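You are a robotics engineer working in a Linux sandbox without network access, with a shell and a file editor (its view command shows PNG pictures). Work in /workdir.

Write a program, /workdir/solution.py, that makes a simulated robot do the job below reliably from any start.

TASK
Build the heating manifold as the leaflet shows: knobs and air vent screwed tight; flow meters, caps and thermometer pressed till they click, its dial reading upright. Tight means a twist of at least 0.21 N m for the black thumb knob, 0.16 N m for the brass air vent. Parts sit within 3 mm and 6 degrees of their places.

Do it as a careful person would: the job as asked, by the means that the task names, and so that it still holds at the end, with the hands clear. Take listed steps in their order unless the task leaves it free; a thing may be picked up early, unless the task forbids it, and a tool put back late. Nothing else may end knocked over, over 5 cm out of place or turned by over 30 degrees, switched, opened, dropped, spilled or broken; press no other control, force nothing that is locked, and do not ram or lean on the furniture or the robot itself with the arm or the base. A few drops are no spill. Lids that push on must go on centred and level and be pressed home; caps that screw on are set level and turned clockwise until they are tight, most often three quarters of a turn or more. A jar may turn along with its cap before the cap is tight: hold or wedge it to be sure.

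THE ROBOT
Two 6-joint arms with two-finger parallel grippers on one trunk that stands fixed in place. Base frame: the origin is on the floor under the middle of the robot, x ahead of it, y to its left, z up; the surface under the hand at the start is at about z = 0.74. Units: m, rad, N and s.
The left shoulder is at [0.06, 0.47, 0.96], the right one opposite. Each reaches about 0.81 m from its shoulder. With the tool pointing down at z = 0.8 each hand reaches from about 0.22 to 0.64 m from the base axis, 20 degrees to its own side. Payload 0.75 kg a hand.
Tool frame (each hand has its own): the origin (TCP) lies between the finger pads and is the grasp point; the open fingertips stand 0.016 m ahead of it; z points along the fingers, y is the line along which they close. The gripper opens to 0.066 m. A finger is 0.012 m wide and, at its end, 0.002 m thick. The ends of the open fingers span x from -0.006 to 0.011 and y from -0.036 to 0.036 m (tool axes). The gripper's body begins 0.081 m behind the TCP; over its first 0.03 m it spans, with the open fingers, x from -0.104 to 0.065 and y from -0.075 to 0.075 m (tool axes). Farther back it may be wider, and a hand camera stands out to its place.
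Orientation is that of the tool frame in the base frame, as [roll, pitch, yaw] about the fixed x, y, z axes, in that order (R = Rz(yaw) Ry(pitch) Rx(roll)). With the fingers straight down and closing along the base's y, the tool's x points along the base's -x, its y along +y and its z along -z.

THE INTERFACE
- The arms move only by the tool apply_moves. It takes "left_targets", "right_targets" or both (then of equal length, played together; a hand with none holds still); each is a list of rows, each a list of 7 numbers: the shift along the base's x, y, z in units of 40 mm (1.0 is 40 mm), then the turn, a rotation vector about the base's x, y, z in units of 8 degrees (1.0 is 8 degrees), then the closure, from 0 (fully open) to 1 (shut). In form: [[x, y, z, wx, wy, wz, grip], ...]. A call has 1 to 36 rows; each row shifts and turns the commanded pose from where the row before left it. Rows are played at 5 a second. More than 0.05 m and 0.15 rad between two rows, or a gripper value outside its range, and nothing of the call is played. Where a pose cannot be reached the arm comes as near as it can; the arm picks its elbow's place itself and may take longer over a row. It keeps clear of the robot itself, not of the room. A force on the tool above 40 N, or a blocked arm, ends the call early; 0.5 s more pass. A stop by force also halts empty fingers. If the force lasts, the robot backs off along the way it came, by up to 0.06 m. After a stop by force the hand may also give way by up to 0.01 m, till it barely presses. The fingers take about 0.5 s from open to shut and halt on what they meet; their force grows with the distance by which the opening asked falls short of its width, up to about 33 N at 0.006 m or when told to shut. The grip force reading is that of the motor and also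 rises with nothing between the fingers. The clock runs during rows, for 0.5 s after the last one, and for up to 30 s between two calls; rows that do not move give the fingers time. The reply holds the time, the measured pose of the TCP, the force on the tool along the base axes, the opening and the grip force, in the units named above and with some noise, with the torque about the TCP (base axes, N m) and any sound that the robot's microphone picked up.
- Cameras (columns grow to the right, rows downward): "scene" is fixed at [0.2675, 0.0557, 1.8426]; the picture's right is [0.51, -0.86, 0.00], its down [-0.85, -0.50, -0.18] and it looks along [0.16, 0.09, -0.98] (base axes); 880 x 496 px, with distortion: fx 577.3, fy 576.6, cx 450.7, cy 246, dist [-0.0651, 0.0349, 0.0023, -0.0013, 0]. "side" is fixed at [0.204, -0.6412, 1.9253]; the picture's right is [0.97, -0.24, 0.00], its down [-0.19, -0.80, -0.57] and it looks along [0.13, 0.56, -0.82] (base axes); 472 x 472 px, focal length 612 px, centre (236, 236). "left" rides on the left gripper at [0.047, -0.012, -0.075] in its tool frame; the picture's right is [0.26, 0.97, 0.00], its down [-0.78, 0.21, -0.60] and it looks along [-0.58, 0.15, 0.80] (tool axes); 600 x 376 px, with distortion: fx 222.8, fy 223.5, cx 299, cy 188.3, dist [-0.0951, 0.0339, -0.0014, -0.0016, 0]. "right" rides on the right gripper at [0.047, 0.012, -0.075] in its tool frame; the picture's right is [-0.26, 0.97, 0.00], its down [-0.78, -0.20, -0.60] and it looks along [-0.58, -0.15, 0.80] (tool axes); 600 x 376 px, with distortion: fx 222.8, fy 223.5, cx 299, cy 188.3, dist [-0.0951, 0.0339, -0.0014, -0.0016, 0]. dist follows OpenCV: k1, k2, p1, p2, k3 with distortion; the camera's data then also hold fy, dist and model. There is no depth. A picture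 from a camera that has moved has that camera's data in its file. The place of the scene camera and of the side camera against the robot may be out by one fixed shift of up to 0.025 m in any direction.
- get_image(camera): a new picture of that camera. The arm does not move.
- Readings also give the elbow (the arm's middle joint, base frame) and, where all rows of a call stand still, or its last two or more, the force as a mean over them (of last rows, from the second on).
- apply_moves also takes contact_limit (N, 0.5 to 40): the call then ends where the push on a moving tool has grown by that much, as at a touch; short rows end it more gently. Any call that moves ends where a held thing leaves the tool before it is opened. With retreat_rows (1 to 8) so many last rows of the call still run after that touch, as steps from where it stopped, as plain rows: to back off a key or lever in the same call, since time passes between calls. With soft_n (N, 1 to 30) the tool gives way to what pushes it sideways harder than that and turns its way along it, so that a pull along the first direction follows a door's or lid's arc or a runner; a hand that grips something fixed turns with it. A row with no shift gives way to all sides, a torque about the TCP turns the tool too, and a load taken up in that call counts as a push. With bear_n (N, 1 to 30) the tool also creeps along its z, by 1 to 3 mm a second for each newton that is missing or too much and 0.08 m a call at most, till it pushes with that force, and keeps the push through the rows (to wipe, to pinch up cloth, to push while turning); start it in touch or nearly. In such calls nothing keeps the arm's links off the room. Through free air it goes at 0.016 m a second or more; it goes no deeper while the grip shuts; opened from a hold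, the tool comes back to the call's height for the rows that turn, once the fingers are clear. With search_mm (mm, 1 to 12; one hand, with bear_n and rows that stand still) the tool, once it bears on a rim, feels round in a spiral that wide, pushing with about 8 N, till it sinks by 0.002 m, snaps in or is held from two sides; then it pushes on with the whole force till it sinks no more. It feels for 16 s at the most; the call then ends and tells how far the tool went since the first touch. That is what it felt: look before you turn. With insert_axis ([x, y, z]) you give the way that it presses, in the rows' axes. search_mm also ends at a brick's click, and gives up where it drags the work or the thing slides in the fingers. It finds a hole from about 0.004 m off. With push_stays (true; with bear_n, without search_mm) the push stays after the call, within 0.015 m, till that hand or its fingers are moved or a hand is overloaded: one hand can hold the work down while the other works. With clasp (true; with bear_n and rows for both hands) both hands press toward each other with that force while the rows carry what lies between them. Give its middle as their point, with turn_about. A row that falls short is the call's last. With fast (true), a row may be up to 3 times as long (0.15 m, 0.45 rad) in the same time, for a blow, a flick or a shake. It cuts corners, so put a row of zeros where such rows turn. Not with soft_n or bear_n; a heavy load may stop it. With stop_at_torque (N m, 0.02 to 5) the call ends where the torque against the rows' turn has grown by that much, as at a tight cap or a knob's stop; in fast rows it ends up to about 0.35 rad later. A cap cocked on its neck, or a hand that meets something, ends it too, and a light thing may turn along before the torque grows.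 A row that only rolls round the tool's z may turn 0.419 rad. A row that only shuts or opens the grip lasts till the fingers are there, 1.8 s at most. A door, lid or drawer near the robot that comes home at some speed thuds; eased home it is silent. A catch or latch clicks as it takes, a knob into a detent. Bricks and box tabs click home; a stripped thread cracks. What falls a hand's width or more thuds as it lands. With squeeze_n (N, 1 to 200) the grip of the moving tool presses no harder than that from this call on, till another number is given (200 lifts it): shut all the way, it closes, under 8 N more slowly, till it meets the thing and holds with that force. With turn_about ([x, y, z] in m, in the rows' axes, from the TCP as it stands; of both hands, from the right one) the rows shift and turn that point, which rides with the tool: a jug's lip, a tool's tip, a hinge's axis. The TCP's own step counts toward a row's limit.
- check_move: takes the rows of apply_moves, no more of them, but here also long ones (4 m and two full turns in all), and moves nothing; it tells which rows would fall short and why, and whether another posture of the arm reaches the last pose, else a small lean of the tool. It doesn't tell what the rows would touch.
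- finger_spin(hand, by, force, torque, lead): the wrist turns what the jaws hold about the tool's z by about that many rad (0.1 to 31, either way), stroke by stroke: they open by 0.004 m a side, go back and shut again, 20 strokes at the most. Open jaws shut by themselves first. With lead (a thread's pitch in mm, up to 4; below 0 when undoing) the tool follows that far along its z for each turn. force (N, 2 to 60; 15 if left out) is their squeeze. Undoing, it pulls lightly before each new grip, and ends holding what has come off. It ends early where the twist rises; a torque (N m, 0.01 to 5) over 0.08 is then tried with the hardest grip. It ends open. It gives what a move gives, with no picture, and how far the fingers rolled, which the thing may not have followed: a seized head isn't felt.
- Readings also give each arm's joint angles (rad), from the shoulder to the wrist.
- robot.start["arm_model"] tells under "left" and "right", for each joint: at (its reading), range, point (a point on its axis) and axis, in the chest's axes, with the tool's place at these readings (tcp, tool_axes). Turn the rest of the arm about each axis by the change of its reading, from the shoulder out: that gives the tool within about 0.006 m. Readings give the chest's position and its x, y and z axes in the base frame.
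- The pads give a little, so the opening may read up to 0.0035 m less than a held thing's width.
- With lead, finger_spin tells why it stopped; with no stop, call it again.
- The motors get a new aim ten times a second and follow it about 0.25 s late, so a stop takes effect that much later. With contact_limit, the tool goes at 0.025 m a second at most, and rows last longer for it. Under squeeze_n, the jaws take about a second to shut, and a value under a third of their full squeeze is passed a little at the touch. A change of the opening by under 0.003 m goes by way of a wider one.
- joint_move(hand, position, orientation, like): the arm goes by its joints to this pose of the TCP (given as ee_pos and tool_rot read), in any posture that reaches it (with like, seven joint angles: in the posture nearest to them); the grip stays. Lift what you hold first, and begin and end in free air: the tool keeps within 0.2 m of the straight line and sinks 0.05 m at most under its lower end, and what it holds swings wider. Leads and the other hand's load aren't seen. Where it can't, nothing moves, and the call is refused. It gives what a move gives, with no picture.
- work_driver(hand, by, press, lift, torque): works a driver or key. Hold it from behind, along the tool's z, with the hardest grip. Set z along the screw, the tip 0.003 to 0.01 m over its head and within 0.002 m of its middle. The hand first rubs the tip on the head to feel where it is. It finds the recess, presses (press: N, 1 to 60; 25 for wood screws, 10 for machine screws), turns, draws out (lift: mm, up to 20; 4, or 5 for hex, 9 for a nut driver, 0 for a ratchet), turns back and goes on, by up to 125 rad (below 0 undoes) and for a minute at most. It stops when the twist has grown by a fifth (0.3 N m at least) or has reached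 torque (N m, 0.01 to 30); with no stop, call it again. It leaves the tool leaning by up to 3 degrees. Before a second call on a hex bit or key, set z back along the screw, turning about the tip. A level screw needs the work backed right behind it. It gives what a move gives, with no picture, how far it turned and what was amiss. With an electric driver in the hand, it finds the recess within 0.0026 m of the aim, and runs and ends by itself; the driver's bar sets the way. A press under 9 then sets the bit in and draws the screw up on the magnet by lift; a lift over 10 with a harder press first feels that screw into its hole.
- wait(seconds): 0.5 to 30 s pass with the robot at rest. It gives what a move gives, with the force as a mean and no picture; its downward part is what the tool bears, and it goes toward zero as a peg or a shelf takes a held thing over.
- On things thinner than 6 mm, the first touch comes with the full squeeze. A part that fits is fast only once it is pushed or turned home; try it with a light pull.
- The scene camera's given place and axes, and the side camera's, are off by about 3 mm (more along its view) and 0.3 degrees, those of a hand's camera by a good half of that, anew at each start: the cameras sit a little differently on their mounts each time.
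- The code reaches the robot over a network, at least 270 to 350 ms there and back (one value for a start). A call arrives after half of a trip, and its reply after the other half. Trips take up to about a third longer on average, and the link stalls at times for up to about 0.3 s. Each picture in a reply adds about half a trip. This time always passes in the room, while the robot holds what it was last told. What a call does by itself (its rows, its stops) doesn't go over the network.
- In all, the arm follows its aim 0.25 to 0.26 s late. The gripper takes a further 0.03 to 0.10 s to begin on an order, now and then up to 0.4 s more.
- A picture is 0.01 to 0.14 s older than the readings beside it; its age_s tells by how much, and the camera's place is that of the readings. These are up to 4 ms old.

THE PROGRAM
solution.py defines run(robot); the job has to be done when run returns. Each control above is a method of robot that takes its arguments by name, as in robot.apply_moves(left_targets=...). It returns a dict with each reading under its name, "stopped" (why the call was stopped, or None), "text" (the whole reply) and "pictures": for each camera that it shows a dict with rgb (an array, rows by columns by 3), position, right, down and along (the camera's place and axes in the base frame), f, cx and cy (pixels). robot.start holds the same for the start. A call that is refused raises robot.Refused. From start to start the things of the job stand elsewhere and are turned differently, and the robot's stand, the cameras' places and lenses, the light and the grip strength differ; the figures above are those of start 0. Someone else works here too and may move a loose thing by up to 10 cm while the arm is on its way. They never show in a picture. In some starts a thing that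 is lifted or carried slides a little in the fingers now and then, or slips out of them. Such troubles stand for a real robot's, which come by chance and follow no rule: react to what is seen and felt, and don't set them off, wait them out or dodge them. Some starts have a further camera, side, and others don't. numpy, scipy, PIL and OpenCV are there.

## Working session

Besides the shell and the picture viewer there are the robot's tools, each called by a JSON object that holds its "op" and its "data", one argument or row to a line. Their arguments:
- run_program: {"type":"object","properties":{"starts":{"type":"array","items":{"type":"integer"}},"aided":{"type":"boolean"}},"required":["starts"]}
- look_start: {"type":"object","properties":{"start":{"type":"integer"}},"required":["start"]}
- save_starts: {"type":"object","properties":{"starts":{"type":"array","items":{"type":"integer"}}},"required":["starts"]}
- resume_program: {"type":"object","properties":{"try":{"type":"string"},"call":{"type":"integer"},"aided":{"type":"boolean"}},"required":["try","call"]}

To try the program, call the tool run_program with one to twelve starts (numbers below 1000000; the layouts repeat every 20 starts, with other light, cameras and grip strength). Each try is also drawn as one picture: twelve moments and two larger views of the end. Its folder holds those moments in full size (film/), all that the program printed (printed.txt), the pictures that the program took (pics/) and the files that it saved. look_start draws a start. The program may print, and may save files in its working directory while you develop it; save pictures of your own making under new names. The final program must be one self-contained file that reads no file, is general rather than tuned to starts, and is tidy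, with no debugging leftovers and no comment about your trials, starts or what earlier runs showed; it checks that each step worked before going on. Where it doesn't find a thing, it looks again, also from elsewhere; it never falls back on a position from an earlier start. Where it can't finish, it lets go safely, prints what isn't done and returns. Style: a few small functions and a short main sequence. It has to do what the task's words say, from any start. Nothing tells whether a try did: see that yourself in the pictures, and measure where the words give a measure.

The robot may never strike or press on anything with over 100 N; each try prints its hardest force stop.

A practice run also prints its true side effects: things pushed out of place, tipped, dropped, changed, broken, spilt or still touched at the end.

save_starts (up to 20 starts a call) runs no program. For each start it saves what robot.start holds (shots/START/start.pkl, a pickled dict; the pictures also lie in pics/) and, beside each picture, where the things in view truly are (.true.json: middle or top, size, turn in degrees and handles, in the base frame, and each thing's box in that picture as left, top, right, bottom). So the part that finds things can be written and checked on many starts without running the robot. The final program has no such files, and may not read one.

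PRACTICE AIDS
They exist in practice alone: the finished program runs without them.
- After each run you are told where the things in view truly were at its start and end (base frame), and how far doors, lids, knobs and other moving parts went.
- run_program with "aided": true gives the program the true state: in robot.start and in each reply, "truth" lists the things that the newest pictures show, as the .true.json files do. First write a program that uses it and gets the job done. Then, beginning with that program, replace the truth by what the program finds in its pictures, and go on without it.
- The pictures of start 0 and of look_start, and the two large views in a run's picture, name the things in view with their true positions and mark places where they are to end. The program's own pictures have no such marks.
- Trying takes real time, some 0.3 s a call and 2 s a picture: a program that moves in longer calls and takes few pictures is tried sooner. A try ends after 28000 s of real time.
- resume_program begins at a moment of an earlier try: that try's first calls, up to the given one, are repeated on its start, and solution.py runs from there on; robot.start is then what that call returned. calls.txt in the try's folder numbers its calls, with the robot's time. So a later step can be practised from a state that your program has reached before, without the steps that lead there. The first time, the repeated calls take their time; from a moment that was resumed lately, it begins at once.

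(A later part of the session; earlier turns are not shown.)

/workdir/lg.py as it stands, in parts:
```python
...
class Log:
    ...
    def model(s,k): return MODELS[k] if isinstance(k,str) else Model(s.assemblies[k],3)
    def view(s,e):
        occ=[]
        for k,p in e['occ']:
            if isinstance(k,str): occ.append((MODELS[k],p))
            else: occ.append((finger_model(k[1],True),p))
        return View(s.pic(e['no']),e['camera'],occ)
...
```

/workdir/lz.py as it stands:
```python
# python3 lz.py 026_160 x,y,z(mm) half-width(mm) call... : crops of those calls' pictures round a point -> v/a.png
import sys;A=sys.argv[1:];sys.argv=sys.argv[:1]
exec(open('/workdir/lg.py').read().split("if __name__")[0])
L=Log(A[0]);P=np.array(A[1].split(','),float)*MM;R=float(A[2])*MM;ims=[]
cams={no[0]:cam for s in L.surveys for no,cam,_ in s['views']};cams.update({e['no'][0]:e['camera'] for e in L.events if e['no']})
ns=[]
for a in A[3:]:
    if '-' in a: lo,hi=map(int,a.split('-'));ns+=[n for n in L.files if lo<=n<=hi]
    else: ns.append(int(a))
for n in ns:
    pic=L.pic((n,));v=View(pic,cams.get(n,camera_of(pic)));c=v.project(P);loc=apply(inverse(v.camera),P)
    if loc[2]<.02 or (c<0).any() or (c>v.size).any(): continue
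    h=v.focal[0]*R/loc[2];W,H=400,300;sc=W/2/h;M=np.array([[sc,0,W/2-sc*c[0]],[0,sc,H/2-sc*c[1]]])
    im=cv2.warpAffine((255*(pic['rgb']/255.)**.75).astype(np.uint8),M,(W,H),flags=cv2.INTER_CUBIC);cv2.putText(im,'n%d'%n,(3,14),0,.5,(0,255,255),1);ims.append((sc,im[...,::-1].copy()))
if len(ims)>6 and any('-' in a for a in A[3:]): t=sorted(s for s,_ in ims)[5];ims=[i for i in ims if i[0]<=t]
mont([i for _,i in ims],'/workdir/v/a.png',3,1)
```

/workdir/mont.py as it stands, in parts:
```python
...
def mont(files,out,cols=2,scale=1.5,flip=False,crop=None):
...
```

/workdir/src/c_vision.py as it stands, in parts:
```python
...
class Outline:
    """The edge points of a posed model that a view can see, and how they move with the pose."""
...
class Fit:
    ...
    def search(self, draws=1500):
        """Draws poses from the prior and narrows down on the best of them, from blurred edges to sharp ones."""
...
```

```bash
cd /workdir && cat > /tmp/a.py <<'E'
import sys;sys.argv=sys.argv[:1]
exec(open('/workdir/lg.py').read().split("if __name__")[0])
L=Log('030_233');ims=[]
for i,j in ((275,272),(286,283)):
    e=L.events[i];v=L.view(e);m=L.model(e['kind']);sc=2.1
    im=cv2.resize((255*(v.picture['rgb']/255.)**.75).astype(np.uint8),None,fx=sc,fy=sc,interpolation=cv2.INTER_CUBIC)
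    o=Outline(v,m,e['place'],2500)
    for p in ((o.pixels+.5)*sc-.5).round().astype(int):
        if 0<=min(p) and p[0]<im.shape[1] and p[1]<im.shape[0]: im[p[1],p[0]:p[0]+2]=(0,255,0)
    ims.append(im[:520,520:1150,::-1].copy())
mont(ims,'/workdir/v/a.png',2,1)
E
python3 - < /tmp/a.py; cat src/b_models.py
```

```text
# ---------------------------------------------------------------- the things on the bench

PORTS = (84, 42, 0, -42, -84)
SLOT, SADDLE = 37, 122
PLATE_TOP, SADDLE_TOP, STUD_TOP, BAR_HEIGHT, PORT_TOP = 12, 24, 76, 30, 44
RACK_TOP, DIAL = 18, 34
RACK_HOLES = list(itertools.product((99, 35.5, -19, -71.8, -124.5), (-29.8, 29.8)))


def plate_model():
    solids = [block(DARK, (-78, 78), (-156, 156), (0, PLATE_TOP))]
    for end in (1, -1):
        y = (end * (SADDLE - 10), end * (SADDLE + 10))
        solids += [block(GREY, (-60, 60), y, (PLATE_TOP, SADDLE_TOP)), block(GREY, (-21.4, 21.4), y, (SADDLE_TOP, 33)),
                   wedge(GREY, ((-21.4, 21.4), y, 33), ((-19, 19), y, 36)), drum(GREY, 3, (36, STUD_TOP), (0, end * SADDLE), 12)]
        for row, colour in ((1, RED), (-1, BLUE)):
            solids += [drum(GREY, 4.4, (PLATE_TOP, 16), (row * 69, end * 146), 12),
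                       block(colour, (row * 25, row * 49), (end * 141, end * 148), (PLATE_TOP, 36)),
                       block(GREY, (row * 52.6, row * 60), y, (SADDLE_TOP, 33)),
                       wedge(GREY, ((row * 52.6, row * 60), y, 33), ((row * 55, row * 60), y, 36))]
    return Model(solids)


def bar_model(band):
    def beam(colour, y, half):
        ring = np.array([(2.5 - half, -half), (half - 2.5, -half), (half, 2.5 - half), (half, half - 2.5)])
        x, z = np.vstack([ring, -ring]).T
        return (colour, *(np.c_[x, [end] * 8, z + BAR_HEIGHT / 2] for end in sorted(y, reverse=True)))

    solids = [beam(GREY, (-139, 139), 15), beam(band, (102.5, 105.5), 15.15), beam(band, (-102.5, -105.5), 15.15)]
    for y in PORTS:
        solids += [drum(BRASS, 10.7, (BAR_HEIGHT, PORT_TOP), (0, y)), bore(6, PORT_TOP, (0, y))]
    for y, (radius, span) in itertools.product(PORTS[:4], ((10.5, (15, 21)), (8, (21, 30)))):
        solids.append(moved(drum(BRASS, radius, span, sides=12), (0, y, 15), (0, -np.pi / 2, 0)))
    return Model(solids)


def turned(*steps, more=()):
    """A turned part from its steps: colour, radius, lower and upper height, and the upper radius of a cone."""
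    return Model([drum(colour, radius, (low, high), top_radius=max(cone, default=None))
                  for colour, radius, low, high, *cone in steps] + list(more), 1.5)


@functools.lru_cache(None)
def finger_model(opening, solid=False):
    """Both fingers in the tool's frame: their open frames, or their bulk, which hides things."""
    solids = []
    for side in (1, -1):
        def cut(x, z):
            return x, (side * (opening / 2 + 0.102 * (16 - z)), side * (opening / 2 + 2.5 + 0.29 * (16 - z))), z
        solids += [wedge(DARK, cut((-6.8, 12.9), -1.2), cut((-0.7, 8.9), 16)),
                   wedge(DARK, cut((-25.9, -16.5), -55.4), cut((-6.8, 3), -1.2)),
                   wedge(DARK, cut((11.2, 22.6), -42.8), cut((3, 12.9), -1.2)),
                   wedge(DARK, cut((22.9, 27.3), -55.4), cut((11.2, 25.2), -42.8)),
                   wedge(DARK, cut((-25, 26), -66), cut((-25.9, 27.3), -55.4))]
        if solid:
            solids += [wedge(DARK, cut((-22, 14), -46), cut((-6, 6), -1.2)),
                       block(DARK, (-27, 30.5), (side * (opening / 2 + 6), side * (opening / 2 + 33)), (-81, -46))]
    return Model(solids, 50 if solid else 2)


OPEN_PORT = Model([bore(6, 13)], 1)
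MODELS = {
    "plate": plate_model(),
    "rack": Model([block(WOOD, (-148, 148), (-52.5, 52.5), (0, RACK_TOP))] + [bore(6, RACK_TOP, at) for at in RACK_HOLES]),
    "supply bar": bar_model(RED),
    "return bar": bar_model(BLUE),
    "bridge": Model([block(GREY, (-58, 58), (-10, 10), (7, 15)), block(GREY, (53, 58), (-10, 10), (0, 7)),
                     block(GREY, (-58, -53), (-10, 10), (0, 7)), bore(3.6, 15), bore(3.6, 6.9)]),
    "knob": turned((BRASS, 8, 0, 5.3), (DARK, 14.5, 5.3, 18.1), more=[bore(3, 18.1), bore(3, -0.1)]),
    "vent": turned((BRASS, 5.6, 0, 12.4), (BRASS, 10.3, 12.4, 18.6), (BRASS, 13.2, 18.6, 20.5, 14.8), (BRASS, 14.8, 20.5, 49),
                   (BRASS, 15.6, 49, 57), (DARK, 4, 57, 65)),
    "flow meter": turned((BRASS, 5.7, 0, 12.8), (BRASS, 10.3, 12.8, 18), (RED, 9.6, 18, 28.3), (WHITE, 7.75, 28.3, 56.2),
                         (WHITE, 7.75, 56.2, 58.5, 5.6)),
    "insert": turned((BRASS, 5.7, 0, 12), (BRASS, 9, 12, 24), (GREY, 1.6, 24, 28)),
    "cap": turned((BLUE, 14.3, 0, 32.2), (BLUE, 14.3, 32.2, 35.2, 12.2), more=[bore(11.5, -0.1)]),
    "thermometer": turned((BRASS, 5.9, 0, 13), (GREY, 7.2, 13, 21.5), (WHITE, 16.2, 21.5, 21.6), (GREY, 16.3, 21.6, 23.2, 17.9),
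                          (GREY, 17.9, 23.2, 33.9), (WHITE, 17.5, 33.9, DIAL)),
}
```

View /workdir/v/a.png

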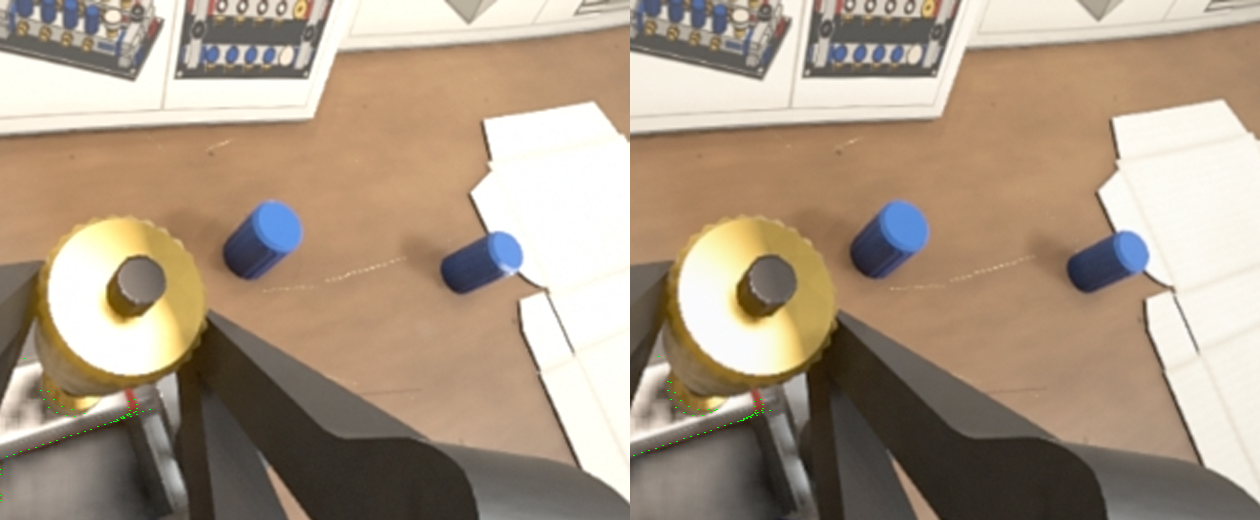

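```bash
cd /workdir && cat devwrap.py | head -90; cat > /tmp/ins.py <<'E'
import glob,re,collections
rows=[]
for f in sorted(glob.glob('/workdir/runs/02[69]_*/log.txt')+glob.glob('/workdir/runs/030_*/log.txt')):
    cur=None
    for l in open(f):
        m=re.match(r'\s*(\d+)\s+\d+\s+insert ([LR]) ([a-z ]+)@',l)
        if m: cur=dict(run=f.split('/')[-2],n=int(m[1]),arm=m[2],kind=m[3],offers=0,shares=[],end=None);rows.append(cur);continue
        if cur is None or cur['end']: continue
        if ' offer ' in l: cur['offers']+=1
        m=re.search(r'assembly\s+([\d.]+)/([\d.]+)',l)
        if m and cur['offers']==1: cur['shares'].append(float(m[2]))
        if 'let_go' in l: cur['end']='ok'
        if 'TROUBLE' in l: cur['end']='trouble'
by=collections.defaultdict(list)
for r in rows: by[r['kind']].append(r)
for k,rs in by.items():
    print(k,len(rs),dict(sorted(collections.Counter(r['offers'] for r in rs).items())),'trouble',sum(r['end']=='trouble' for r in rs))
    for lo,hi in ((0,.12),(.12,.2),(.2,.35),(.35,2)):
        s=[r for r in rs if r['shares'] and lo<=r['shares'][-1]<hi]
        if s: print('    share',lo,hi,len(s),'retried',sum(r['offers']>1 for r in s))
E
python3 - < /tmp/ins.py
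```

```text
# ======================= development wrapper (not part of the final program)
import pickle,time,traceback,ctypes,resource,os
cv2.setNumThreads(1)
    for _f in ('openblas_set_num_threads','openblas_set_num_threads64_','scipy_openblas_set_num_threads64_','scipy_openblas_set_num_threads'):
        if hasattr(ctypes.CDLL(_l),_f): getattr(ctypes.CDLL(_l),_f)(1)
_txt=open('log.txt','w');EVENTS=[];_depth=[0];QUIET=[0]
class Spy:
    def __init__(s,robot):
        s._r=robot;s.start=robot.start;s.Refused=robot.Refused;s.n=0;s.clock=0;s.calls=[];s.truths=[]
        for c,p in s.start['pictures'].items(): p['no']=(0,c)
    def __getattr__(s,name):
        f=getattr(s._r,name)
        def call(**kw):
            try: r=f(**kw)
            except s.Refused as e: say('REFUSED',name,e);raise
            s.n+=1;s.clock=r.get('clock',s.clock)
            for c,p in r.get('pictures',{}).items(): p['no']=(s.n,c)
            s.calls.append((s.n,name,kw,{k:v for k,v in r.items() if k not in('pictures',)}))
            if name!='get_image':
                extra=[l[:150] for l in r['text'].split('\n') if not l.startswith(('stopped','left_','right_','clock','chest','left joints','right joints')) and 'so far' not in l]
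                if extra or r['stopped']: say('  !!',name,r['stopped'],'|',' | '.join(extra))
            return r
        return call
SPY=[None]
def say(*a):
    s=SPY[0];_txt.write('%4d %5.0f '%((s.n,s.clock) if s else (0,0))+'  '*_depth[0]+' '.join(map(str,a))+'\n');_txt.flush()
def mm(T):
    z=T[:3,2];return '(%.1f %.1f %.1f|%.1f %.1f y%.1f)'%(*(T[:3,3]*1000),np.degrees(np.arcsin(z[0])),np.degrees(np.arcsin(z[1])),yaw_of(T)/DEG)
def st(d): return '[%.1f %.1f %.1f|%.1f %.1f %.1f]'%(*(d[:3]*1000),*(d[3:]/DEG))
def show(x):
    if isinstance(x,np.ndarray) and x.shape==(4,4): return mm(x)
    if isinstance(x,Thing): return x.kind+mm(x.place)
    if isinstance(x,Arm): return x.name[0].upper()
    if isinstance(x,Move): return 'Move(%.1f %s %s tilt%.0f w%s %s)'%(x.cost,show(x.thing),show(x.arm),np.degrees(np.arccos(np.clip(-(x.thing.place@x.grip)[2,2],-1,1))) if x.grip is not None else 0,x.width,'own' if x.direct else 'aside')
    if isinstance(x,Step): return '%s@%s'%(x.kind,x.seat)
    if isinstance(x,float): return '%.4g'%x
    if isinstance(x,(int,str,bool,np.bool_,np.integer)) or x is None: return str(x)
    if isinstance(x,tuple) and len(x)<6: return ','.join(show(y) for y in x)
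    return ''
def state(arm):
    r=SPY[0].calls[-1][3] if SPY[0].calls else {}
    for c in SPY[0].calls[::-1]:
        if arm.name+'_ft_force' in c[3]: r=c[3];break
    return 'w%.1f F%s'%(arm.opening,np.round(r.get(arm.name+'_mean force',r.get(arm.name+'_ft_force',0)),0).astype(int))
def traced(f,name,head=True,after=None):
    def g(*a,**k):
        line=name+' '+' '.join(filter(None,map(show,a)))
        if head: say(line)
        _depth[0]+=1;t=time.process_time()
        try: r=f(*a,**k)
        except Trouble as e:
            _depth[0]-=1
            if not hasattr(e,'said'): e.said=1;say('TROUBLE in',name,':',e)
            raise
        except BaseException: _depth[0]-=1;raise
        _depth[0]-=1;t=time.process_time()-t
        tail=(show(r) if r is not None else '')+(' '+after(*a) if after else '')+(' cpu%.0f'%t if t>3 else '')
        if not head: say(line,'->',tail)
        elif tail: say('  ->',tail)
        return r
    return g
_Fit=Fit
class Fit(_Fit):
    def __init__(s,view,model,guess,prior):
        super().__init__(view,model,guess,prior)
        if QUIET[0]: return
        kind=next((k for k,m in MODELS.items() if m is model),None)
        if kind is None and len(model.solids)==10: return
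        if kind is None: ASSEMBLIES.setdefault(len(model.solids),model.solids)
        EVENTS.append(dict(n=SPY[0].n,no=view.picture.get('no'),camera=view.camera,kind=kind or len(model.solids),guess=guess,prior=prior,place=s.place,score=s.score,share=s.share,
                           occ=[(next((k for k,m in MODELS.items() if m is mo),None) or ('f',round(2000*np.abs(mo.corners[:,1]).min())),pl) for mo,pl in view.occluders]))
        say('fit#%d'%(len(EVENTS)-1),kind or 'assembly','%.2f/%.2f'%(s.score,s.share),st(difference(s.place,guess)))
ASSEMBLIES={};SURVEYS=[]
_find=find
def find(views,wanted,known,foreign,hints=()):
    QUIET[0]=1;t=time.process_time();before=[(h.kind,h.place.copy()) for h in hints]
    try: found=_find(views,wanted,known,foreign,hints)
    finally: QUIET[0]=0
    SURVEYS.append(dict(n=SPY[0].n,views=[(v.picture['no'],v.camera,[(next((k for k,m in MODELS.items() if m is mo),'f'),pl) for mo,pl in v.occluders]) for v in views],wanted=wanted,
                        known=[(k.kind,k.place,k.base and k.base.kind) for k in known],foreign=foreign,hints=before,found=[(f.kind,f.place,f.score) for f in found],scenery=BENCHES[0].scenery,errors=[a.errors for a in BENCHES[0].arms]))
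    say('found %d of %d, cpu %.0f'%(len(found),len(wanted),time.process_time()-t))
    for f in found:
        if not any(k==f.kind and np.linalg.norm(p[:3,3]-f.place[:3,3])<0.005 for k,p in before): say('   ',show(f),'%.2f'%f.score)
    return found
BENCHES=[]
_binit=Bench.__init__
def _init(s,robot): BENCHES.append(s);_binit(s,robot)
supply bar 30 {0: 4, 1: 16, 2: 8, 3: 2} trouble 4
    share 0 0.12 1 retried 1
    share 0.12 0.2 25 retried 9
return bar 26 {1: 18, 2: 5, 3: 1, 4: 2} trouble 0
    share 0.2 0.35 5 retried 0
    share 0.35 2 21 retried 8
bridge 58 {0: 2, 1: 44, 2: 10, 3: 1, 4: 1} trouble 2
    share 0.12 0.2 5 retried 1
    share 0.2 0.35 42 retried 7
    share 0.35 2 9 retried 4
knob 46 {1: 34, 2: 8, 3: 3, 6: 1} trouble 0
    share 0.2 0.35 3 retried 1
    share 0.35 2 43 retried 11
vent 23 {1: 17, 2: 3, 3: 2, 6: 1} trouble 1
    share 0 0.12 4 retried 2
    share 0.12 0.2 10 retried 2
    share 0.2 0.35 8 retried 2
    share 0.35 2 1 retried 0
flow meter 78 {0: 1, 1: 60, 2: 12, 4: 1, 6: 4} trouble 2
    share 0.12 0.2 2 retried 1
    share 0.2 0.35 8 retried 0
    share 0.35 2 67 retried 16
insert 75 {1: 65, 2: 3, 3: 3, 4: 3, 6: 1} trouble 1
    share 0.12 0.2 1 retried 1
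    share 0.2 0.35 1 retried 0
    share 0.35 2 73 retried 9
cap 68 {1: 66, 2: 1, 6: 1} trouble 1
    share 0 0.12 1 retried 0
    share 0.12 0.2 9 retried 0
    share 0.2 0.35 15 retried 0
    share 0.35 2 43 retried 2
thermometer 18 {1: 13, 2: 2, 3: 1, 5: 2} trouble 0
    share 0.12 0.2 6 retried 2
    share 0.2 0.35 10 retried 2
    share 0.35 2 2 retried 1
```

```bash
cd /workdir && grep -l search_mm *.py runs/*/solution.py | head -20; grep -n search_mm exp_0*.py explib*.py | cut -c1-220 | head; for d in $(grep -l search_mm runs/*/calls.txt 2>/dev/null | head -5); do echo $d; grep search_mm $d | cut -c1-260 | head -4; done
```

```text
exp_018.py
runs/018_start0/solution.py
runs/018_start20/solution.py
runs/018_start40/solution.py
runs/018_start60/solution.py
runs/018_start80/solution.py
exp_018.py:50:                a.play_rows([np.zeros(6)]*5,bear_n=n,insert_axis=[0,0,-1],**({'search_mm':4} if n==10 else {}));state(a,held,g,'bear %d'%n)
```

```bash
cd /workdir && sed -n 25,75p exp_018.py | cut -c1-230; for s in 0 20 40 60 80; do grep -n -i -A2 "bear\|felt\|search" runs/018_start$s/printed.txt | cut -c1-260 | head -14; done
```

```text
def barpose(L,kind,T):
    T=cheat(L,kind,T);p=apply(T,(0,0.0,0));h=radial(L,T)
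    travel(L,grasp((p[0]*1000-70*np.cos(h*DEG),p[1]*1000-70*np.sin(h*DEG),860),h,10),0.9)
    return locate(L,kind,T,spread(4,1.5,.4,2))
def bring(L,kind,T,z,width,barkind,B,y,seat,mouth,tilt,tilt0=None,occl=(),**kw):
    h=radial(L,T);held=pick(L,kind,T,grasp((0,0,z),h,tilt),width,**kw)
    g=B@pose((0,y*MM,seat*MM));g[:3,:3]=about(2,(radial(L,g)-h)*DEG)
    return offer(L,kind,held,g,(mouth+7)*MM,MODELS[barkind],B,0.9,occl)
def away(L,kind,g,width):
    L.set_fingers(width+14);L.slide(raised(L.tool,0.05),0.012);L.set_fingers(66);locate(L,kind,g,spread(1.5,4,1,0),'end ')
def state(L,held,g,tag): print(tag,st(difference(L.tool@held,g)),force(L),'w %.1f'%L.opening)
def expB(robot,search):
    L=Arm(robot,'left');R=Arm(robot,'right');PL=pose((0.527,0.10,0.74))
    travel(R,grasp((300,-400,1000),20,0),0.95);calibrate(L,PL)
    B=barpose(L,'supply bar',pose((0.3815,0.113,0.74),(0,0,-2*DEG)))
    for kind,xy,z,w,y,seat,mouth in(('flow meter',(.271,.276),44,15.4,84,33,11),('insert',(.367,.492),20,18.2,84,33.5,10.5),('insert',(.518,.265),20,18.2,0,33.5,10.5),('cap',(.41,-.175),24,28,84,44,24)):
      try:
        bk='supply bar'
        if kind!='flow meter': bk='return bar';B=barpose(L,bk,pose((0.2975,0.049,0.74),(0,0,4*DEG)))
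        a=L
        if kind=='cap': travel(L,grasp((300,450,1000),-20,0),1.0);a=R;calibrate(R,PL);y=0;B=barpose(R,bk,B)
        held,g=bring(a,kind,pose((*xy,.74)),z,w,bk,B,y,seat,mouth,20)
        if search:
            a.creep(raised(g,(mouth+1)*MM)@inverse(held),held[:3,3],0.005);state(a,held,g,'near')
            for n in(10,20,30):
                a.play_rows([np.zeros(6)]*5,bear_n=n,insert_axis=[0,0,-1],**({'search_mm':4} if n==10 else {}));state(a,held,g,'bear %d'%n)
                if 'click' in a.reply['text']: break
        else:
            lower(a,held,g,(mouth+2,mouth-5,0))
            for k in range(14):
                a.play_rows([np.r_[0,0,-0.002,0,0,0]]*3+[np.zeros(6)]*2);state(a,held,g,'push %d'%k)
                if 'click' in a.reply['text'] or a.reply['stopped']: break
            a.play_rows([np.r_[0,0,0.003,0,0,0]]*(2*k))
        inhand(a,kind,held);away(a,kind,g,w);truth_of(a,kind)
      except Exception as e: print('FAILED',repr(e));a.set_fingers(66)
def expC(robot):
    L=Arm(robot,'left');R=Arm(robot,'right');PL=pose((0.527,0.10,0.74))
    travel(R,grasp((300,-400,1000),20,0),0.95);calibrate(L,PL)
    B=barpose(L,'supply bar',pose((0.3815,0.113,0.74),(0,0,-2*DEG)))
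    kind='vent';held,g=bring(L,kind,pose((.527,.47,.74)),48,28.4,'supply bar',B,-84,32,12,0)
    lower(L,held,g,(14,7,2));inhand(L,kind,held)
    for k in range(8):
        L.note(robot.finger_spin(hand='left',by=1.6,force=20,torque=0.2));state(L,held,g,'spin');locate(L,kind,g,spread(1.5,4,1,0),'spin ')
        if 'twist' in L.reply['text']: break
    L.closure=0;away(L,kind,g,40)
    B=barpose(L,'return bar',pose((0.2975,0.049,0.74),(0,0,4*DEG)));a=L;kind='thermometer'
    held,g=bring(a,kind,pose((.635,.283,.74)),28,35,'return bar',B,42,23,21,22);mouth=21
    lower(a,held,g,(mouth+2,mouth-5,10))
    for k in range(14):
        a.play_rows([np.r_[0,0,-0.002,0,0,0]]*3+[np.zeros(6)]*2);state(a,held,g,'push %d'%k)
        if 'click' in a.reply['text'] or a.reply['stopped']: break
26:      [42 t=69] apply_moves stopped in row 5 (left hand): it sank and bears again, or is held from two sides; the commanded pose is now the measured one | the left tool went since the first touch: [0.002, -0.0014, -0.0077] | stopped in row 5 (left hand): it
27:bear 10 [4.4 -4.0 3.7 | -0.8 -1.2 0.2] (array([-2.7,  2.6,  8.3]), [-0.2, -0.14, 0.03]) w 13.6
28:bear 20 [13.1 -7.6 3.3 | -1.9 -3.0 0.5] (array([-3.4,  3.7, 15.2]), [0.26, 0.34, 0.04]) w 13.6
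29:bear 30 [22.5 -10.1 -2.6 | -3.0 -4.2 1.4] (array([-4.5,  6.7, 26.2]), [0.09, 0.35, 0.1]) w 13.8
30-inhand flow meter 0.48 0.95 (399.7 193.4 775.9 | lean 7.3 -7.1 yaw 4.1) [-8.5 7.6 5.8 | 10.2 11.7 -0.2] w 13.799999999999999
31-fit flow meter 0.62 1.0 (385.6 195.2 772.8 | lean -0.1 -0.1 yaw 2.5) [1.0 -1.1 0.0 | 0.1 -0.0 0.0]
--
54:bear 10 [3.1 -0.8 2.8 | -0.4 -0.2 0.4] (array([-0.3, -0.2, 10.6]), [-0.07, 0.08, 0.01]) w 17.5
55:bear 20 [5.8 -3.9 2.7 | -1.1 -0.8 0.2] (array([-5.3,  6.6, 22.8]), [0.35, 0.38, 0.03]) w 17.5
56-      [83 t=151] apply_moves stopped in row 5 (left hand): the force on the tool passed its limit at 40 N (the readings are from after the stop); the commanded pose is now the measured one | stopped in row 5 (left hand): the force on the tool passed its lim
57:bear 30 [8.3 -7.0 2.9 | -1.9 -1.6 -0.0] (array([-8. , 11. , 32.1]), [0.18, 0.21, 0.01]) w 17.5
58-inhand insert 0.6 0.96 (302.1 123.6 776.9 | lean -3.2 1.9 yaw -59.7) [0.7 0.1 0.2 | 0.1 -1.6 -0.0] w 17.5
59-fit insert 0.33 1.0 (293.0 132.5 781.0 | lean 0.3 0.3 yaw -59.6) [0.7 1.5 7.1 | -0.1 0.3 0.0]
--
```

```bash
cd /workdir && cat > /tmp/ins2.py <<'E'
import glob,re,collections,sys
rows=[]
for f in sorted(glob.glob('/workdir/runs/029_*/log.txt')+glob.glob('/workdir/runs/030_*/log.txt')):
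    cur=None
    for l in open(f):
        m=re.match(r'\s*(\d+)\s+\d+\s+insert ([LR]) ([a-z ]+)@\(([^)]*)\)',l)
        if m: cur=dict(run=f.split('/')[-2][-7:].replace('tart',''),n=int(m[1]),arm=m[2],kind=m[3],seat=m[4],att=[],end=None);rows.append(cur);continue
        if cur is None or cur['end']: continue
        if ' offer ' in l: cur['att'].append([]);sett=False
        m=re.search(r'settle .*\|\s*(-?[\d.]+) (-?[\d.]+) y.*-> (\w+)',l)
        if m and cur['att']: sett=True;cur['att'][-1].append('T' if m[3]=='True' else 'F');cur['tilt']=(float(m[1])**2+float(m[2])**2)**.5
        m=re.search(r' lower .*\) (-?[\d.]+) -> (-?[\d.e-]+) \[(\S+) (\S+) .*F\[\s*(\S+)\s+(\S+)\s+(\S+)\]',l)
        if m and cur['att'] and sett: cur['att'][-1].append('%s:%.1f(%s,%s)f%s'%(m[1],float(m[2]),m[3],m[4],m[7]))
        if ' press ' in l and cur['att']: cur['att'][-1].append('P'+('+' if 'True' in l else '-'))
        if 'let_go' in l: cur['end']='ok'
        if 'TROUBLE' in l: cur['end']='trouble'
for r in rows:
    if len(r['att'])>1 and r['kind'] in sys.argv[1:]:
        print(r['run'],r['n'],r['arm'],r['kind'],r['seat'],'tilt %.0f'%r.get('tilt',0),r['end'])
        for a in r['att']: print('     ',' '.join(a))
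E
cp /tmp/ins2.py ins2.py; python3 ins2.py "flow meter" thermometer
```

```text
202 1149 L thermometer 0, -84, 31 tilt 26 ok
      T 15:16.2(0.1,0.0)f2 6:15.0(2.5,-3.6)f11
      T 15:17.8(1.5,-0.4)f3 6:13.8(1.2,-1.5)f9
      F 15:16.9(-0.0,-0.9)f3 6:9.6(-0.9,-1.5)f5 1:6.8(-0.2,-2.1)f10 P+
203 814 L flow meter 0, 0, 31 tilt 30 ok
      F 15:14.2(-0.7,0.8)f2 6:9.8(1.0,-1.8)f7 1:9.5(2.2,-2.5)f12
      T 15:15.0(-0.4,0.7)f3 6:10.6(0.7,-0.3)f4
      T 15:16.9(-0.5,0.1)f1 6:14.0(1.2,-3.4)f10
      T 15:14.0(-0.1,0.0)f3 6:12.2(1.1,-0.3)f8
      T 15:18.1(0.2,0.0)f0 6:12.5(0.4,-1.5)f9
      T 15:12.7(-0.5,1.0)f5 6:8.5(2.5,-0.7)f4 1:4.7(2.3,-0.7)f5 P+
215 966 L flow meter 0, -42, 31 tilt 33 ok
      T 15:15.7(-0.6,0.1)f2 6:11.7(1.0,-1.2)f5
      T 15:15.2(-0.5,0.6)f3 6:9.1(0.9,-1.4)f4 1:1.9(1.0,-1.3)f5 P+
215 1003 L flow meter 0, 0, 31 tilt 26 ok
      F 15:14.5(-1.0,-0.2)f2 6:13.1(2.7,-1.7)f7
      F 15:11.9(-0.5,0.2)f3 6:7.5(-0.2,-0.6)f3 1:1.4(0.2,-0.8)f5 P+
215 1438 L thermometer 0, -84, 31 tilt 24 ok
      F 15:15.4(0.3,0.2)f2 6:11.0(0.1,-1.0)f4
      F 15:15.2(0.2,-0.1)f3 6:8.1(-0.1,-0.8)f6 1:5.6(0.1,-0.9)f11 P+
216 680 L flow meter 0, 0, 31 tilt 24 ok
      F 15:17.2(1.2,-1.0)f3 6:11.2(1.6,-1.6)f8
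      F 15:15.8(-1.2,0.4)f2 6:6.8(-0.1,0.1)f3 1:2.6(-0.1,-0.2)f4 P+
217 660 L flow meter 0, -42, 31 tilt 30 ok
      T 15:16.0(0.7,-0.3)f3 6:11.7(0.7,-2.1)f8
      T 15:13.9(-0.8,0.9)f3 6:7.7(0.2,-1.1)f3 1:2.4(-0.2,-1.2)f3 P+
217 794 L flow meter 0, 84, 31 tilt 9 ok
      T 15:14.4(-0.8,0.6)f3 6:11.0(0.1,-1.0)f8
      T 15:15.2(0.0,-0.1)f3 6:6.3(0.1,-0.7)f3 1:2.5(-0.2,-0.8)f3 P+
220 861 L flow meter 0, 84, 31 tilt 56 ok
      T 15:15.0(-2.4,0.3)f3 6:11.1(0.4,-1.5)f7
      T 15:16.3(-1.1,0.9)f2 6:6.6(0.7,-1.5)f4 1:2.2(0.9,-1.6)f3 P+
221 799 L flow meter 0, 84, 31 tilt 10 ok
      F 15:13.3(-0.4,0.6)f2 6:11.7(0.7,-1.1)f7
      T 15:16.6(0.7,0.0)f2 6:13.5(4.2,-2.8)f12
      T 15:17.1(1.4,-0.6)f2 6:12.2(0.3,-2.8)f8
      T 15:16.3(-0.5,-0.1)f3 6:4.9(0.5,1.1)f3 1:2.0(0.2,1.0)f5 P+
221 1103 L thermometer 0, -84, 31 tilt 43 ok
      T 15:15.5(-0.6,0.6)f3 6:13.0(0.1,-1.0)f9
      F 15:16.0(0.5,1.1)f2 6:13.0(0.9,-3.6)f8
      T 15:14.0(-2.2,1.2)f3 6:10.6(-0.6,-3.3)f5
      T 15:15.2(-0.2,0.0)f3 6:13.7(-0.1,-1.6)f9
      T 15:16.1(-0.4,-0.1)f3 6:8.9(-2.7,-3.2)f8 1:5.7(-2.7,-3.0)f9 P+
225 1045 R thermometer 0, -84, 31 tilt 20 ok
      F 15:14.6(-0.2,-2.3)f2 6:11.1(1.8,2.7)f8
      T 15:16.3(0.1,0.4)f3 6:8.2(-0.3,-0.2)f6 1:4.7(0.2,1.2)f10 P+
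228 761 L flow meter 0, 0, 31 tilt 25 ok
      T 15:17.1(0.1,0.2)f2 6:11.1(1.8,-1.3)f9
      T 15:19.3(-0.4,-0.9)f3 6:4.1(0.2,0.3)f4 1:1.9(0.1,0.2)f4 P+
```

```bash
cd /workdir && python3 ins2.py vent knob insert | cut -c1-110; cat > /tmp/a.py <<'E'
exec(open('ins2.py').read().split('for r in rows:\n    if len')[0])
for k in ('supply bar','return bar','bridge','knob','vent','insert'):
    print(k,sorted(float(r['att'][-1][-1].split(':')[1].split('(')[0]) for r in rows if r['kind']==k and r['end']=='ok'))
E
python3 - < /tmp/a.py
```

```text
202 396 R knob 0, -122, 62 tilt 36 ok
      F 16:17.6(1.0,-0.7)f3 7:15.6(3.2,2.4)f9
      T 16:17.8(-0.0,-0.8)f3 7:13.7(0.7,1.4)f11
      T 16:16.4(-0.1,-0.2)f3 7:13.3(0.6,0.4)f10
      F 16:18.0(0.4,0.6)f4 7:14.8(3.1,3.0)f10
      T 16:15.1(-0.2,-0.8)f4 7:15.0(2.6,1.9)f10
      T 16:14.7(-1.3,-0.1)f4 7:9.2(0.1,0.3)f4 4:6.7(0.7,1.0)f9
202 948 L insert 0, 42, 31 tilt 14 ok
      T 15:13.7(0.5,-0.7)f4 6:11.3(-0.8,-1.1)f9
      F 15:16.4(-0.7,-0.4)f2 6:13.1(2.1,-3.4)f9
      F 15:16.7(-0.6,-0.4)f2 6:10.5(1.5,-1.9)f7 3:8.9(3.0,-3.5)f9
203 361 R knob 0, -122, 62 tilt 20 ok
      F 16:17.4(1.1,0.8)f3 7:14.1(1.6,1.3)f8
      F 16:16.6(-0.3,-0.1)f2 7:8.8(-0.7,0.2)f3 4:6.6(0.1,0.4)f9
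203 588 L vent 0, -84, 32 tilt 37 ok
      F 14:15.1(-0.1,0.3)f1 5:12.2(0.5,-1.1)f4
      F 14:13.2(-0.2,0.8)f0 5:12.9(0.5,-1.1)f4
      T 14:17.8(1.4,-1.8)f2 5:8.4(-0.8,-1.8)f3 3:6.5(-1.3,-1.5)f9
203 1022 L insert 0, -42, 31 tilt 36 ok
      T 15:14.0(-0.6,-0.1)f4 6:13.4(-0.4,-1.1)f10
      F 15:15.2(-0.8,-0.3)f2 6:14.5(1.1,-2.4)f9
      F 15:14.5(-0.8,-1.5)f4 6:6.4(-1.3,-2.0)f4 3:3.7(-1.6,-2.0)f4
204 370 R knob 0, -122, 62 tilt 14 ok
      T 16:15.5(-0.2,0.4)f2 7:13.1(0.3,1.1)f12
      T 16:12.0(-1.1,-1.3)f2 7:7.8(-0.6,-0.3)f3 4:7.0(-0.4,-0.3)f11
204 877 L insert 0, 0, 31 tilt 8 ok
      T 15:16.0(0.8,-0.6)f1 6:11.2(1.6,-1.4)f5
      F 15:12.9(-1.2,1.4)f1 6:12.1(0.9,-0.6)f4
      T 15:15.5(0.2,-0.2)f4 6:11.2(1.9,-3.1)f6
      T 15:14.9(-0.3,-1.2)f3 6:6.6(1.3,0.4)f3 3:3.5(1.3,0.3)f4
212 400 R knob 0, -122, 62 tilt 16 ok
      T 16:16.2(0.1,0.1)f2 7:14.3(1.4,1.1)f9
      T 16:14.8(-1.1,-0.2)f4 7:7.0(0.5,-1.4)f5 4:6.9(0.6,-1.4)f8
212 867 L insert 0, 0, 31 tilt 32 trouble
      T 15:18.3(0.0,-0.6)f3 6:9.7(0.5,-1.3)f7 3:9.2(2.9,-2.5)f10
      T 15:11.6(-1.3,0.7)f2 6:10.9(1.4,-1.6)f9
      T 15:13.2(-0.3,0.2)f5 6:12.3(1.4,-1.3)f9
      T 15:17.3(-0.3,-0.8)f3 6:15.2(1.2,-2.9)f10
      F 15:18.3(1.8,-1.4)f3 6:14.1(2.4,-2.0)f10
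      T 15:15.9(-0.6,0.0)f2 6:14.2(1.3,-3.3)f9
212 1114 L insert 0, 84, 31 tilt 43 ok
      T 15:15.0(0.5,-0.8)f3 6:12.6(0.2,-0.7)f10
      T 15:16.3(-0.2,0.2)f2 6:7.1(-1.1,-0.2)f3 3:4.7(-0.9,-0.4)f6
215 1132 L insert 0, 0, 31 tilt 17 ok
      T 15:18.4(-0.1,-0.0)f2 6:10.8(1.0,-1.3)f6
      T 15:17.1(0.4,-1.6)f3 6:9.7(1.5,-1.3)f9 3:9.4(2.2,-1.8)f11
      T 15:12.6(-1.7,1.1)f2 6:10.5(1.4,-2.3)f5
      T 15:15.5(-0.8,-0.5)f3 6:8.1(1.4,0.3)f4 3:4.4(1.5,0.2)f4
216 166 L knob 0, 122, 62 tilt 38 ok
      F 16:16.4(0.6,-0.5)f2 7:15.4(2.3,-2.1)f9
      T 16:17.5(0.2,0.0)f3 7:13.7(1.2,0.2)f11
      T 16:16.9(0.8,0.4)f3 7:7.6(0.6,-0.0)f4 4:7.6(0.7,-0.1)f7
216 977 L insert 0, 84, 31 tilt 26 ok
      F 15:14.9(-0.6,0.5)f3 6:14.9(1.0,-0.7)f11
      F 15:15.3(0.7,-0.4)f2 6:7.2(0.4,-0.9)f3 3:2.7(-0.7,0.4)f4
art1042 670 R vent 0, -84, 32 tilt 56 trouble
      F 14:15.4(-0.5,1.3)f1 5:9.3(-0.0,1.4)f2 3:9.1(0.3,1.7)f9
      T 14:14.3(-0.4,-1.3)f2 5:10.6(1.2,0.1)f7
      T 14:15.9(0.1,-0.1)f1 5:10.1(0.4,-0.2)f7
      T 14:16.4(-0.3,-0.8)f2 5:10.3(1.4,0.6)f4
      F 14:13.8(-0.5,-2.7)f1 5:10.3(0.3,-1.1)f5
      F 14:15.7(0.5,0.5)f2 5:9.9(1.5,0.5)f5
art1049 425 L knob 0, 122, 62 tilt 54 ok
      T 16:16.3(1.7,-0.0)f2 7:14.2(1.5,0.1)f9
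      T 16:16.4(-0.4,-0.1)f3 7:10.6(0.5,-2.3)f3 4:6.4(-0.3,-2.5)f7
217 221 L knob 0, 122, 62 tilt 19 ok
      T 16:16.5(0.2,-2.0)f2 7:14.3(1.0,-2.3)f10
      T 16:15.9(-0.2,-0.5)f3 7:7.4(-0.3,-0.4)f6 4:7.3(-0.0,-0.5)f13
217 499 L vent 0, -84, 32 tilt 42 ok
      T 14:12.4(-1.3,0.2)f2 5:12.1(1.4,-2.4)f6
      T 14:13.3(0.6,0.8)f2 5:8.5(-0.2,-1.7)f3 3:5.4(0.6,-2.1)f4
220 979 L insert 0, 84, 31 tilt 13 ok
      F 15:15.7(1.1,-1.0)f2 6:11.7(1.3,-0.5)f12
      T 15:15.5(-1.3,-1.4)f3 6:6.3(0.4,0.4)f3 2:2.2(-0.2,0.4)f3
221 274 L knob 0, 122, 62 tilt 1 ok
      F 16:16.6(-0.3,0.5)f1 7:12.7(-0.1,-0.7)f9
      T 16:15.9(-0.8,0.3)f3 7:7.0(-0.8,-0.7)f5 4:6.9(-0.6,-0.7)f10
225 493 L vent 0, -84, 32 tilt 41 ok
      T 14:11.8(-1.1,0.2)f2 5:11.5(1.6,-2.3)f5
      T 14:14.3(-0.5,-0.3)f2 5:9.4(1.6,-0.4)f4 3:3.8(2.4,-0.1)f2
225 854 L insert 0, 84, 31 tilt 2 ok
      T 15:15.4(0.1,0.4)f2 6:12.5(1.9,-1.0)f11
      T 15:13.8(-2.0,-1.4)f-1 6:11.0(2.2,-0.3)f6
      T 15:14.7(0.3,0.2)f3 6:8.2(1.9,-2.2)f4 2:3.4(1.1,-1.4)f4
228 294 L knob 0, 122, 62 tilt 1 ok
      T 16:16.9(0.1,0.3)f3 7:13.5(0.8,-1.0)f13
      T 16:18.1(1.0,-0.0)f2 7:8.3(-0.4,-0.0)f4 4:6.7(-0.2,-0.4)f9
228 857 L insert 0, -42, 31 tilt 18 ok
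      F 15:13.6(-0.8,1.1)f1 6:11.9(2.1,-2.3)f8
      T 15:15.7(0.2,-0.2)f3 6:10.6(0.5,-0.5)f6
      F 15:15.6(-1.1,-0.4)f2 6:10.9(0.0,-1.5)f4
      T 15:16.2(-0.3,-0.3)f3 6:10.1(0.6,1.3)f8 2:-0.3(0.6,0.8)f6
233 633 L vent 0, -84, 32 tilt 47 ok
      T 14:15.2(-0.1,0.1)f2 5:8.7(0.8,-0.7)f4 3:8.7(2.0,-1.9)f6
      T 14:13.8(-0.2,0.6)f2 5:7.4(0.7,-1.2)f2 3:7.3(1.2,-1.6)f4
supply bar [-0.7, -0.5, -0.2, -0.1, -0.1, -0.0, 0.3, 0.4, 0.5, 0.8, 1.0, 1.1, 1.2, 1.4, 1.4, 1.5, 1.6]
return bar [-0.3, -0.2, -0.1, 0.3, 0.4, 0.5, 0.5, 0.6, 0.6, 0.7, 0.7, 0.7, 0.9, 1.0, 1.0, 1.2, 1.5]
bridge [-3.1, -0.4, -0.4, -0.4, -0.3, -0.3, -0.2, -0.1, -0.0, 0.1, 0.1, 0.2, 0.3, 0.3, 0.3, 0.6, 0.6, 0.8, 0.9, 1.0, 1.1, 1.1, 1.1, 1.2, 1.2, 1.3, 1.7, 1.8, 1.9, 3.4, 3.5, 4.3, 4.9, 5.0, 5.1, 5.3, 5.3, 5.6, 6.1]
knob [4.7, 6.1, 6.1, 6.3, 6.4, 6.4, 6.5, 6.6, 6.6, 6.6, 6.6, 6.7, 6.7, 6.8, 6.8, 6.9, 6.9, 7.0, 7.0, 7.1, 7.2, 7.3, 7.3, 7.3, 7.5, 7.6, 7.6, 7.8, 7.9]
vent [3.3, 3.7, 3.8, 4.0, 4.6, 4.7, 5.0, 5.4, 5.5, 5.6, 6.2, 6.4, 6.5, 6.6, 7.3]
insert [-0.3, 0.3, 1.4, 1.4, 1.6, 1.7, 1.7, 2.1, 2.1, 2.2, 2.4, 2.4, 2.4, 2.4, 2.6, 2.6, 2.7, 2.7, 2.7, 2.8, 2.8, 2.9, 3.0, 3.0, 3.0, 3.1, 3.1, 3.2, 3.2, 3.2, 3.4, 3.4, 3.5, 3.5, 3.5, 3.6, 3.7, 3.9, 4.1, 4.1, 4.3, 4.3, 4.4, 4.4, 4.7, 4.8, 4.8, 5.0, 5.5, 5.7, 8.9]
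```

```bash
cd /workdir && for r in runs/02[4-9]_* runs/030_*; do [ -f $r/log.txt ] || continue; echo "$(basename $r): $(grep -h 'TROUBLE\|left the\|slipped\|leaves' $r/log.txt | sed -E 's/^ *([0-9]+) +[0-9]+ +/\1 /; s/TROUBLE in //; s/ +/ /g; s/the //g; s/!! apply_moves stopped in//' | cut -c1-64 | head -7 | tr '\n' ';')"; done | cut -c1-330
```

```text
024_start140: 74 lower : stopped in row 4 (left hand): force on tool passed it;75 travel : stopped in row 7 (left hand): force on tool passed i;113 next_move : no supply bar in sight;164 settle : stopped in row 3 (left hand): force on tool passed ;165 travel : stopped in row 7 (left hand): force on tool passed ;203 next_move : n
024_start141: 72 travel : stopped in row 3 (left hand): force on tool passed i;74 travel : stopped in row 6 (left hand): force on tool passed i;112 next_move : no supply bar in sight;147 next_move : no supply bar in sight;182 next_move : no supply bar in sight;
024_start142: 137 approach : bridge is not where it was;
024_start149: 102 settle : stopped in row 2 (left hand): force on tool passed ;104 travel : stopped in row 6 (left hand): force on tool passed ;142 next_move : no supply bar in sight;177 next_move : no supply bar in sight;212 next_move : no supply bar in sight;
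025_start140: 
025_start142: 
026_start160: 844  row 10 (left hand): held thing left tool; commanded pose is;844 travel : stopped in row 10 (left hand): held thing left tool;990 pick : insert slipped;1194 do_step : parts keep getting in way;1417 do_step : parts keep getting in way;1610 do_step : parts keep getting in way;1798 do_step : parts keep getting in 
026_start161: 82 travel : stopped in row 3 (left hand): force on tool passed i;82 drop_off : nowhere to put supply bar;82 drop_off : nowhere to put supply bar;179 check_seat : supply bar does not sit in its place;224 shut : fingers missed supply bar;269 shut : fingers missed supply bar;1108 check_seat : insert does not sit in it
026_start165: 150 check_seat : bridge does not sit in its place;1040 mount : cap did not click;
026_start167: 76 shut : fingers missed return bar;171  row 1 (left hand): held thing left tool; commanded pose is ;171 travel : stopped in row 1 (left hand): held thing left tool;;
026_start168: 714 mount : flow meter did not click;904 next_move : no flow meter in sight;940 next_move : no flow meter in sight;975 next_move : no flow meter in sight;1010 next_move : no flow meter in sight;1045 next_move : no flow meter in sight;
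026_start169: 
026_start170: 144 check_seat : return bar does not sit in its place;1006 insert : flow meter does not go in;
026_start171: 105 approach : return bar is not where it was;477 screw : knob is off its thread;793 screw : knob does not get tight;840 screw : knob is off its thread;841 travel : stopped in row 3 (right hand): force on tool passed;877 next_move : no knob in sight;912 next_move : no knob in sight;
026_start173: 39 approach : thermometer is not where it was;87 shut : fingers missed thermometer;131 approach : thermometer is not where it was;307 set_down : flow meter is not where it was;448 travel : stopped in row 6 (left hand): force on tool passed ;448 drop_off : nowhere to put supply bar;448 drop_off : nowhere to put supp
026_start178: 255 do_step : parts keep getting in way;471 do_step : parts keep getting in way;544 shut : fingers missed supply bar;783 do_step : parts keep getting in way;854  row 7 (right hand): held thing left tool; commanded pose is;854 pick : stopped in row 7 (right hand): held thing left tool; ;
027_start182: 220 drop_off : nowhere to put vent;220 drop_off : nowhere to put vent;220 drop_off : nowhere to put vent;231 lower : stopped in row 3 (left hand): force on tool passed i;
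027_start184: 277 set_down : cap is not where it was;
027_start186: 55 drop_off : nowhere to put cap;55 drop_off : nowhere to put cap;55 drop_off : nowhere to put cap;279 shut : stopped in row 1 (left hand): force on tool passed it;502 approach : insert is not where it was;
027_start194: 
028_start1002: 
028_start1006: 
028_start1015: 40 approach : insert is not where it was;
028_start182: 
028_start183: 
028_start184: 
028_start186: 
028_start192: 
028_start194: 90 check_seat : return bar does not sit in its place;
028_start195: 
028_start196: 39 approach : supply bar is not where it was;
029_start1022: 
029_start1026: 301 approach : knob is not where it was;419 shut : fingers missed thermometer;529 shut : fingers missed thermometer;576 shut : fingers missed thermometer;
029_start202: 67 approach : supply bar is not where it was;
029_start203: 
029_start204: 71 approach : return bar is not where it was;
029_start206: 48  row 16 (left hand): held thing left tool; commanded pose is ;48 travel : stopped in row 16 (left hand): held thing left tool;;96 travel : stopped in row 14 (left hand): force on tool passed ;98 travel : stopped in row 1 (left hand): force on tool passed i;100 travel : stopped in row 2 (left hand): force on tool
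029_start212: 207 check_seat : bridge does not sit in its place;936 insert : insert does not go in;1016 check_seat : insert does not sit in its place;
029_start214: 270 next_move : no knob in sight;307 next_move : no knob in sight;342 next_move : no knob in sight;377 next_move : no knob in sight;412 next_move : no knob in sight;
029_start215: 59 approach : supply bar is not where it was;237 check_seat : bridge does not sit in its place;290 pick : stopped in row 6 (left hand): force on tool passed it;
029_start216: 451  row 7 (left hand): held thing left tool; commanded pose is ;451 pick : stopped in row 7 (left hand): held thing left tool; c;
030_start1042: 213 check_seat : bridge does not sit in its place;750 insert : vent does not go in;
030_start1049: 797 insert : cap does not go in;
030_start217: 
030_start219: 153  row 8 (left hand): held thing left tool; commanded pose is ;153 travel : stopped in row 8 (left hand): held thing left tool;;256 check_seat : bridge does not sit in its place;356 check_seat : bridge does not sit in its place;450 check_seat : bridge does not sit in its place;530 check_seat : bridge does not sit
030_start220: 
030_start221: 
030_start225: 
030_start227: 
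030_start228: 219 approach : knob is not where it was;
030_start233: 668 approach : vent is not where it was;704 next_move : no vent in sight;739 next_move : no vent in sight;774 next_move : no vent in sight;809 next_move : no vent in sight;
```

```bash
cd /workdir && cat rs.py | head -40; cat t_riv.py; python3 lz.py 030_233 535,-25,790 70 668-704
```

```text
# rebuild a Bench, or the arguments of find, from a logged survey
import sys;A=sys.argv[1:];sys.argv=sys.argv[:1]
exec(open('/workdir/lg.py').read().split("if __name__")[0])
cv2.setNumThreads(1);np.set_printoptions(precision=2,suppress=True,linewidth=200)
class Fk: pass
def survey_at(L,n): return [s for s in L.surveys if s['n']<=n][-1]
def known_of(s):
    K=[]
    for k,p,base in s['known']:
        t=Thing(k,p);t.base=next((o for o in K if o.kind==base),None);K.append(t)
    return K
def bench_at(L,n):
    s=survey_at(L,n);r=Fk();r.start=dict(L.start,pictures={h:L.pic((0,h)) for h in ('left','right')});b=Bench(r)
    for a,e in zip(b.arms,s['errors']): a.errors=e
    b.fixed=known_of(s)+[Thing(k,p) for k,p,_ in s['found'] if k=='rack'];b.plate=b.fixed[0];b.loose=[Thing(k,p) for k,p,_ in s['found'] if k!='rack'];b.foreign=s['foreign'];b.scenery=s['scenery'];return b
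def views_of(L,s):
    C={c[0]:c[3] for c in L.calls};V=[]
    for no,cam,occ in s['views']:
        w=[r[no[1]+'_gripper_width'] for n,r in C.items() if n<=no[0] and no[1]+'_gripper_width' in r][-1:] or [.066]
        V.append(View(L.pic(no),cam,[(MODELS[k] if k!='f' else finger_model(round(w[0]*1000),True),p) for k,p in occ]))
    return V
def refind(L,n,hints=True):
    s=survey_at(L,n);return find(views_of(L,s),s['wanted'],known_of(s),s['foreign'],[Thing(k,p) for k,p in s['hints']] if hints else ())
def name(t): return '%s(%.0f %.0f %.0f l%.0f)%.2f'%(t.kind[:6],*t.middle*1000,np.degrees(np.arccos(np.clip(t.place[2,2],-1,1))),t.score)
# python3 t_riv.py 030_219 call kind x,y : each rest's hypothesis near a point, view by view -> v/a.png
exec(open('rs.py').read())
L=Log(A[0]);s=survey_at(L,int(A[1]));views=views_of(L,s);kind=A[2];P=np.array(A[3].split(','),float)*MM;C=[]
for rest in RESTS[kind]:
  for k,t in enumerate(itertools.islice(proposals(views,kind,rest,s['foreign']),150)):
    if np.linalg.norm(t.middle[:2]-P)<.02:
        t.examine(views,t.doubt(3.5));print(tuple(rest),'rank',k,name(t));C.append(t);break
t=C[0];core=apply(t.place,t.model.core[::7]);w=np.array([v.sharpness(core).mean()*v.sees(core).mean()**2 for v in views]);print(w.round(2))
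ims=[];C=sorted(C,key=lambda t:-t.score)[:2]
for t in C:
    for i in np.argsort(-w)[:3]:
        v=views[i];f=Fit(v,t.model,t.place,spread(1.5,1.5,.4,.3));print(i,'%.2f/%.2f'%(f.score,t.colours_in(v,f.place)),end='; ')
        L.events=[dict(no=v.picture.get('no',s['views'][i][0]),camera=v.camera,occ=[],kind=kind,place=f.place,guess=f.place,score=f.score,n=i)];ims.append(L.render(0))
    print()
mont(ims,'v/a.png',3,.7)
```

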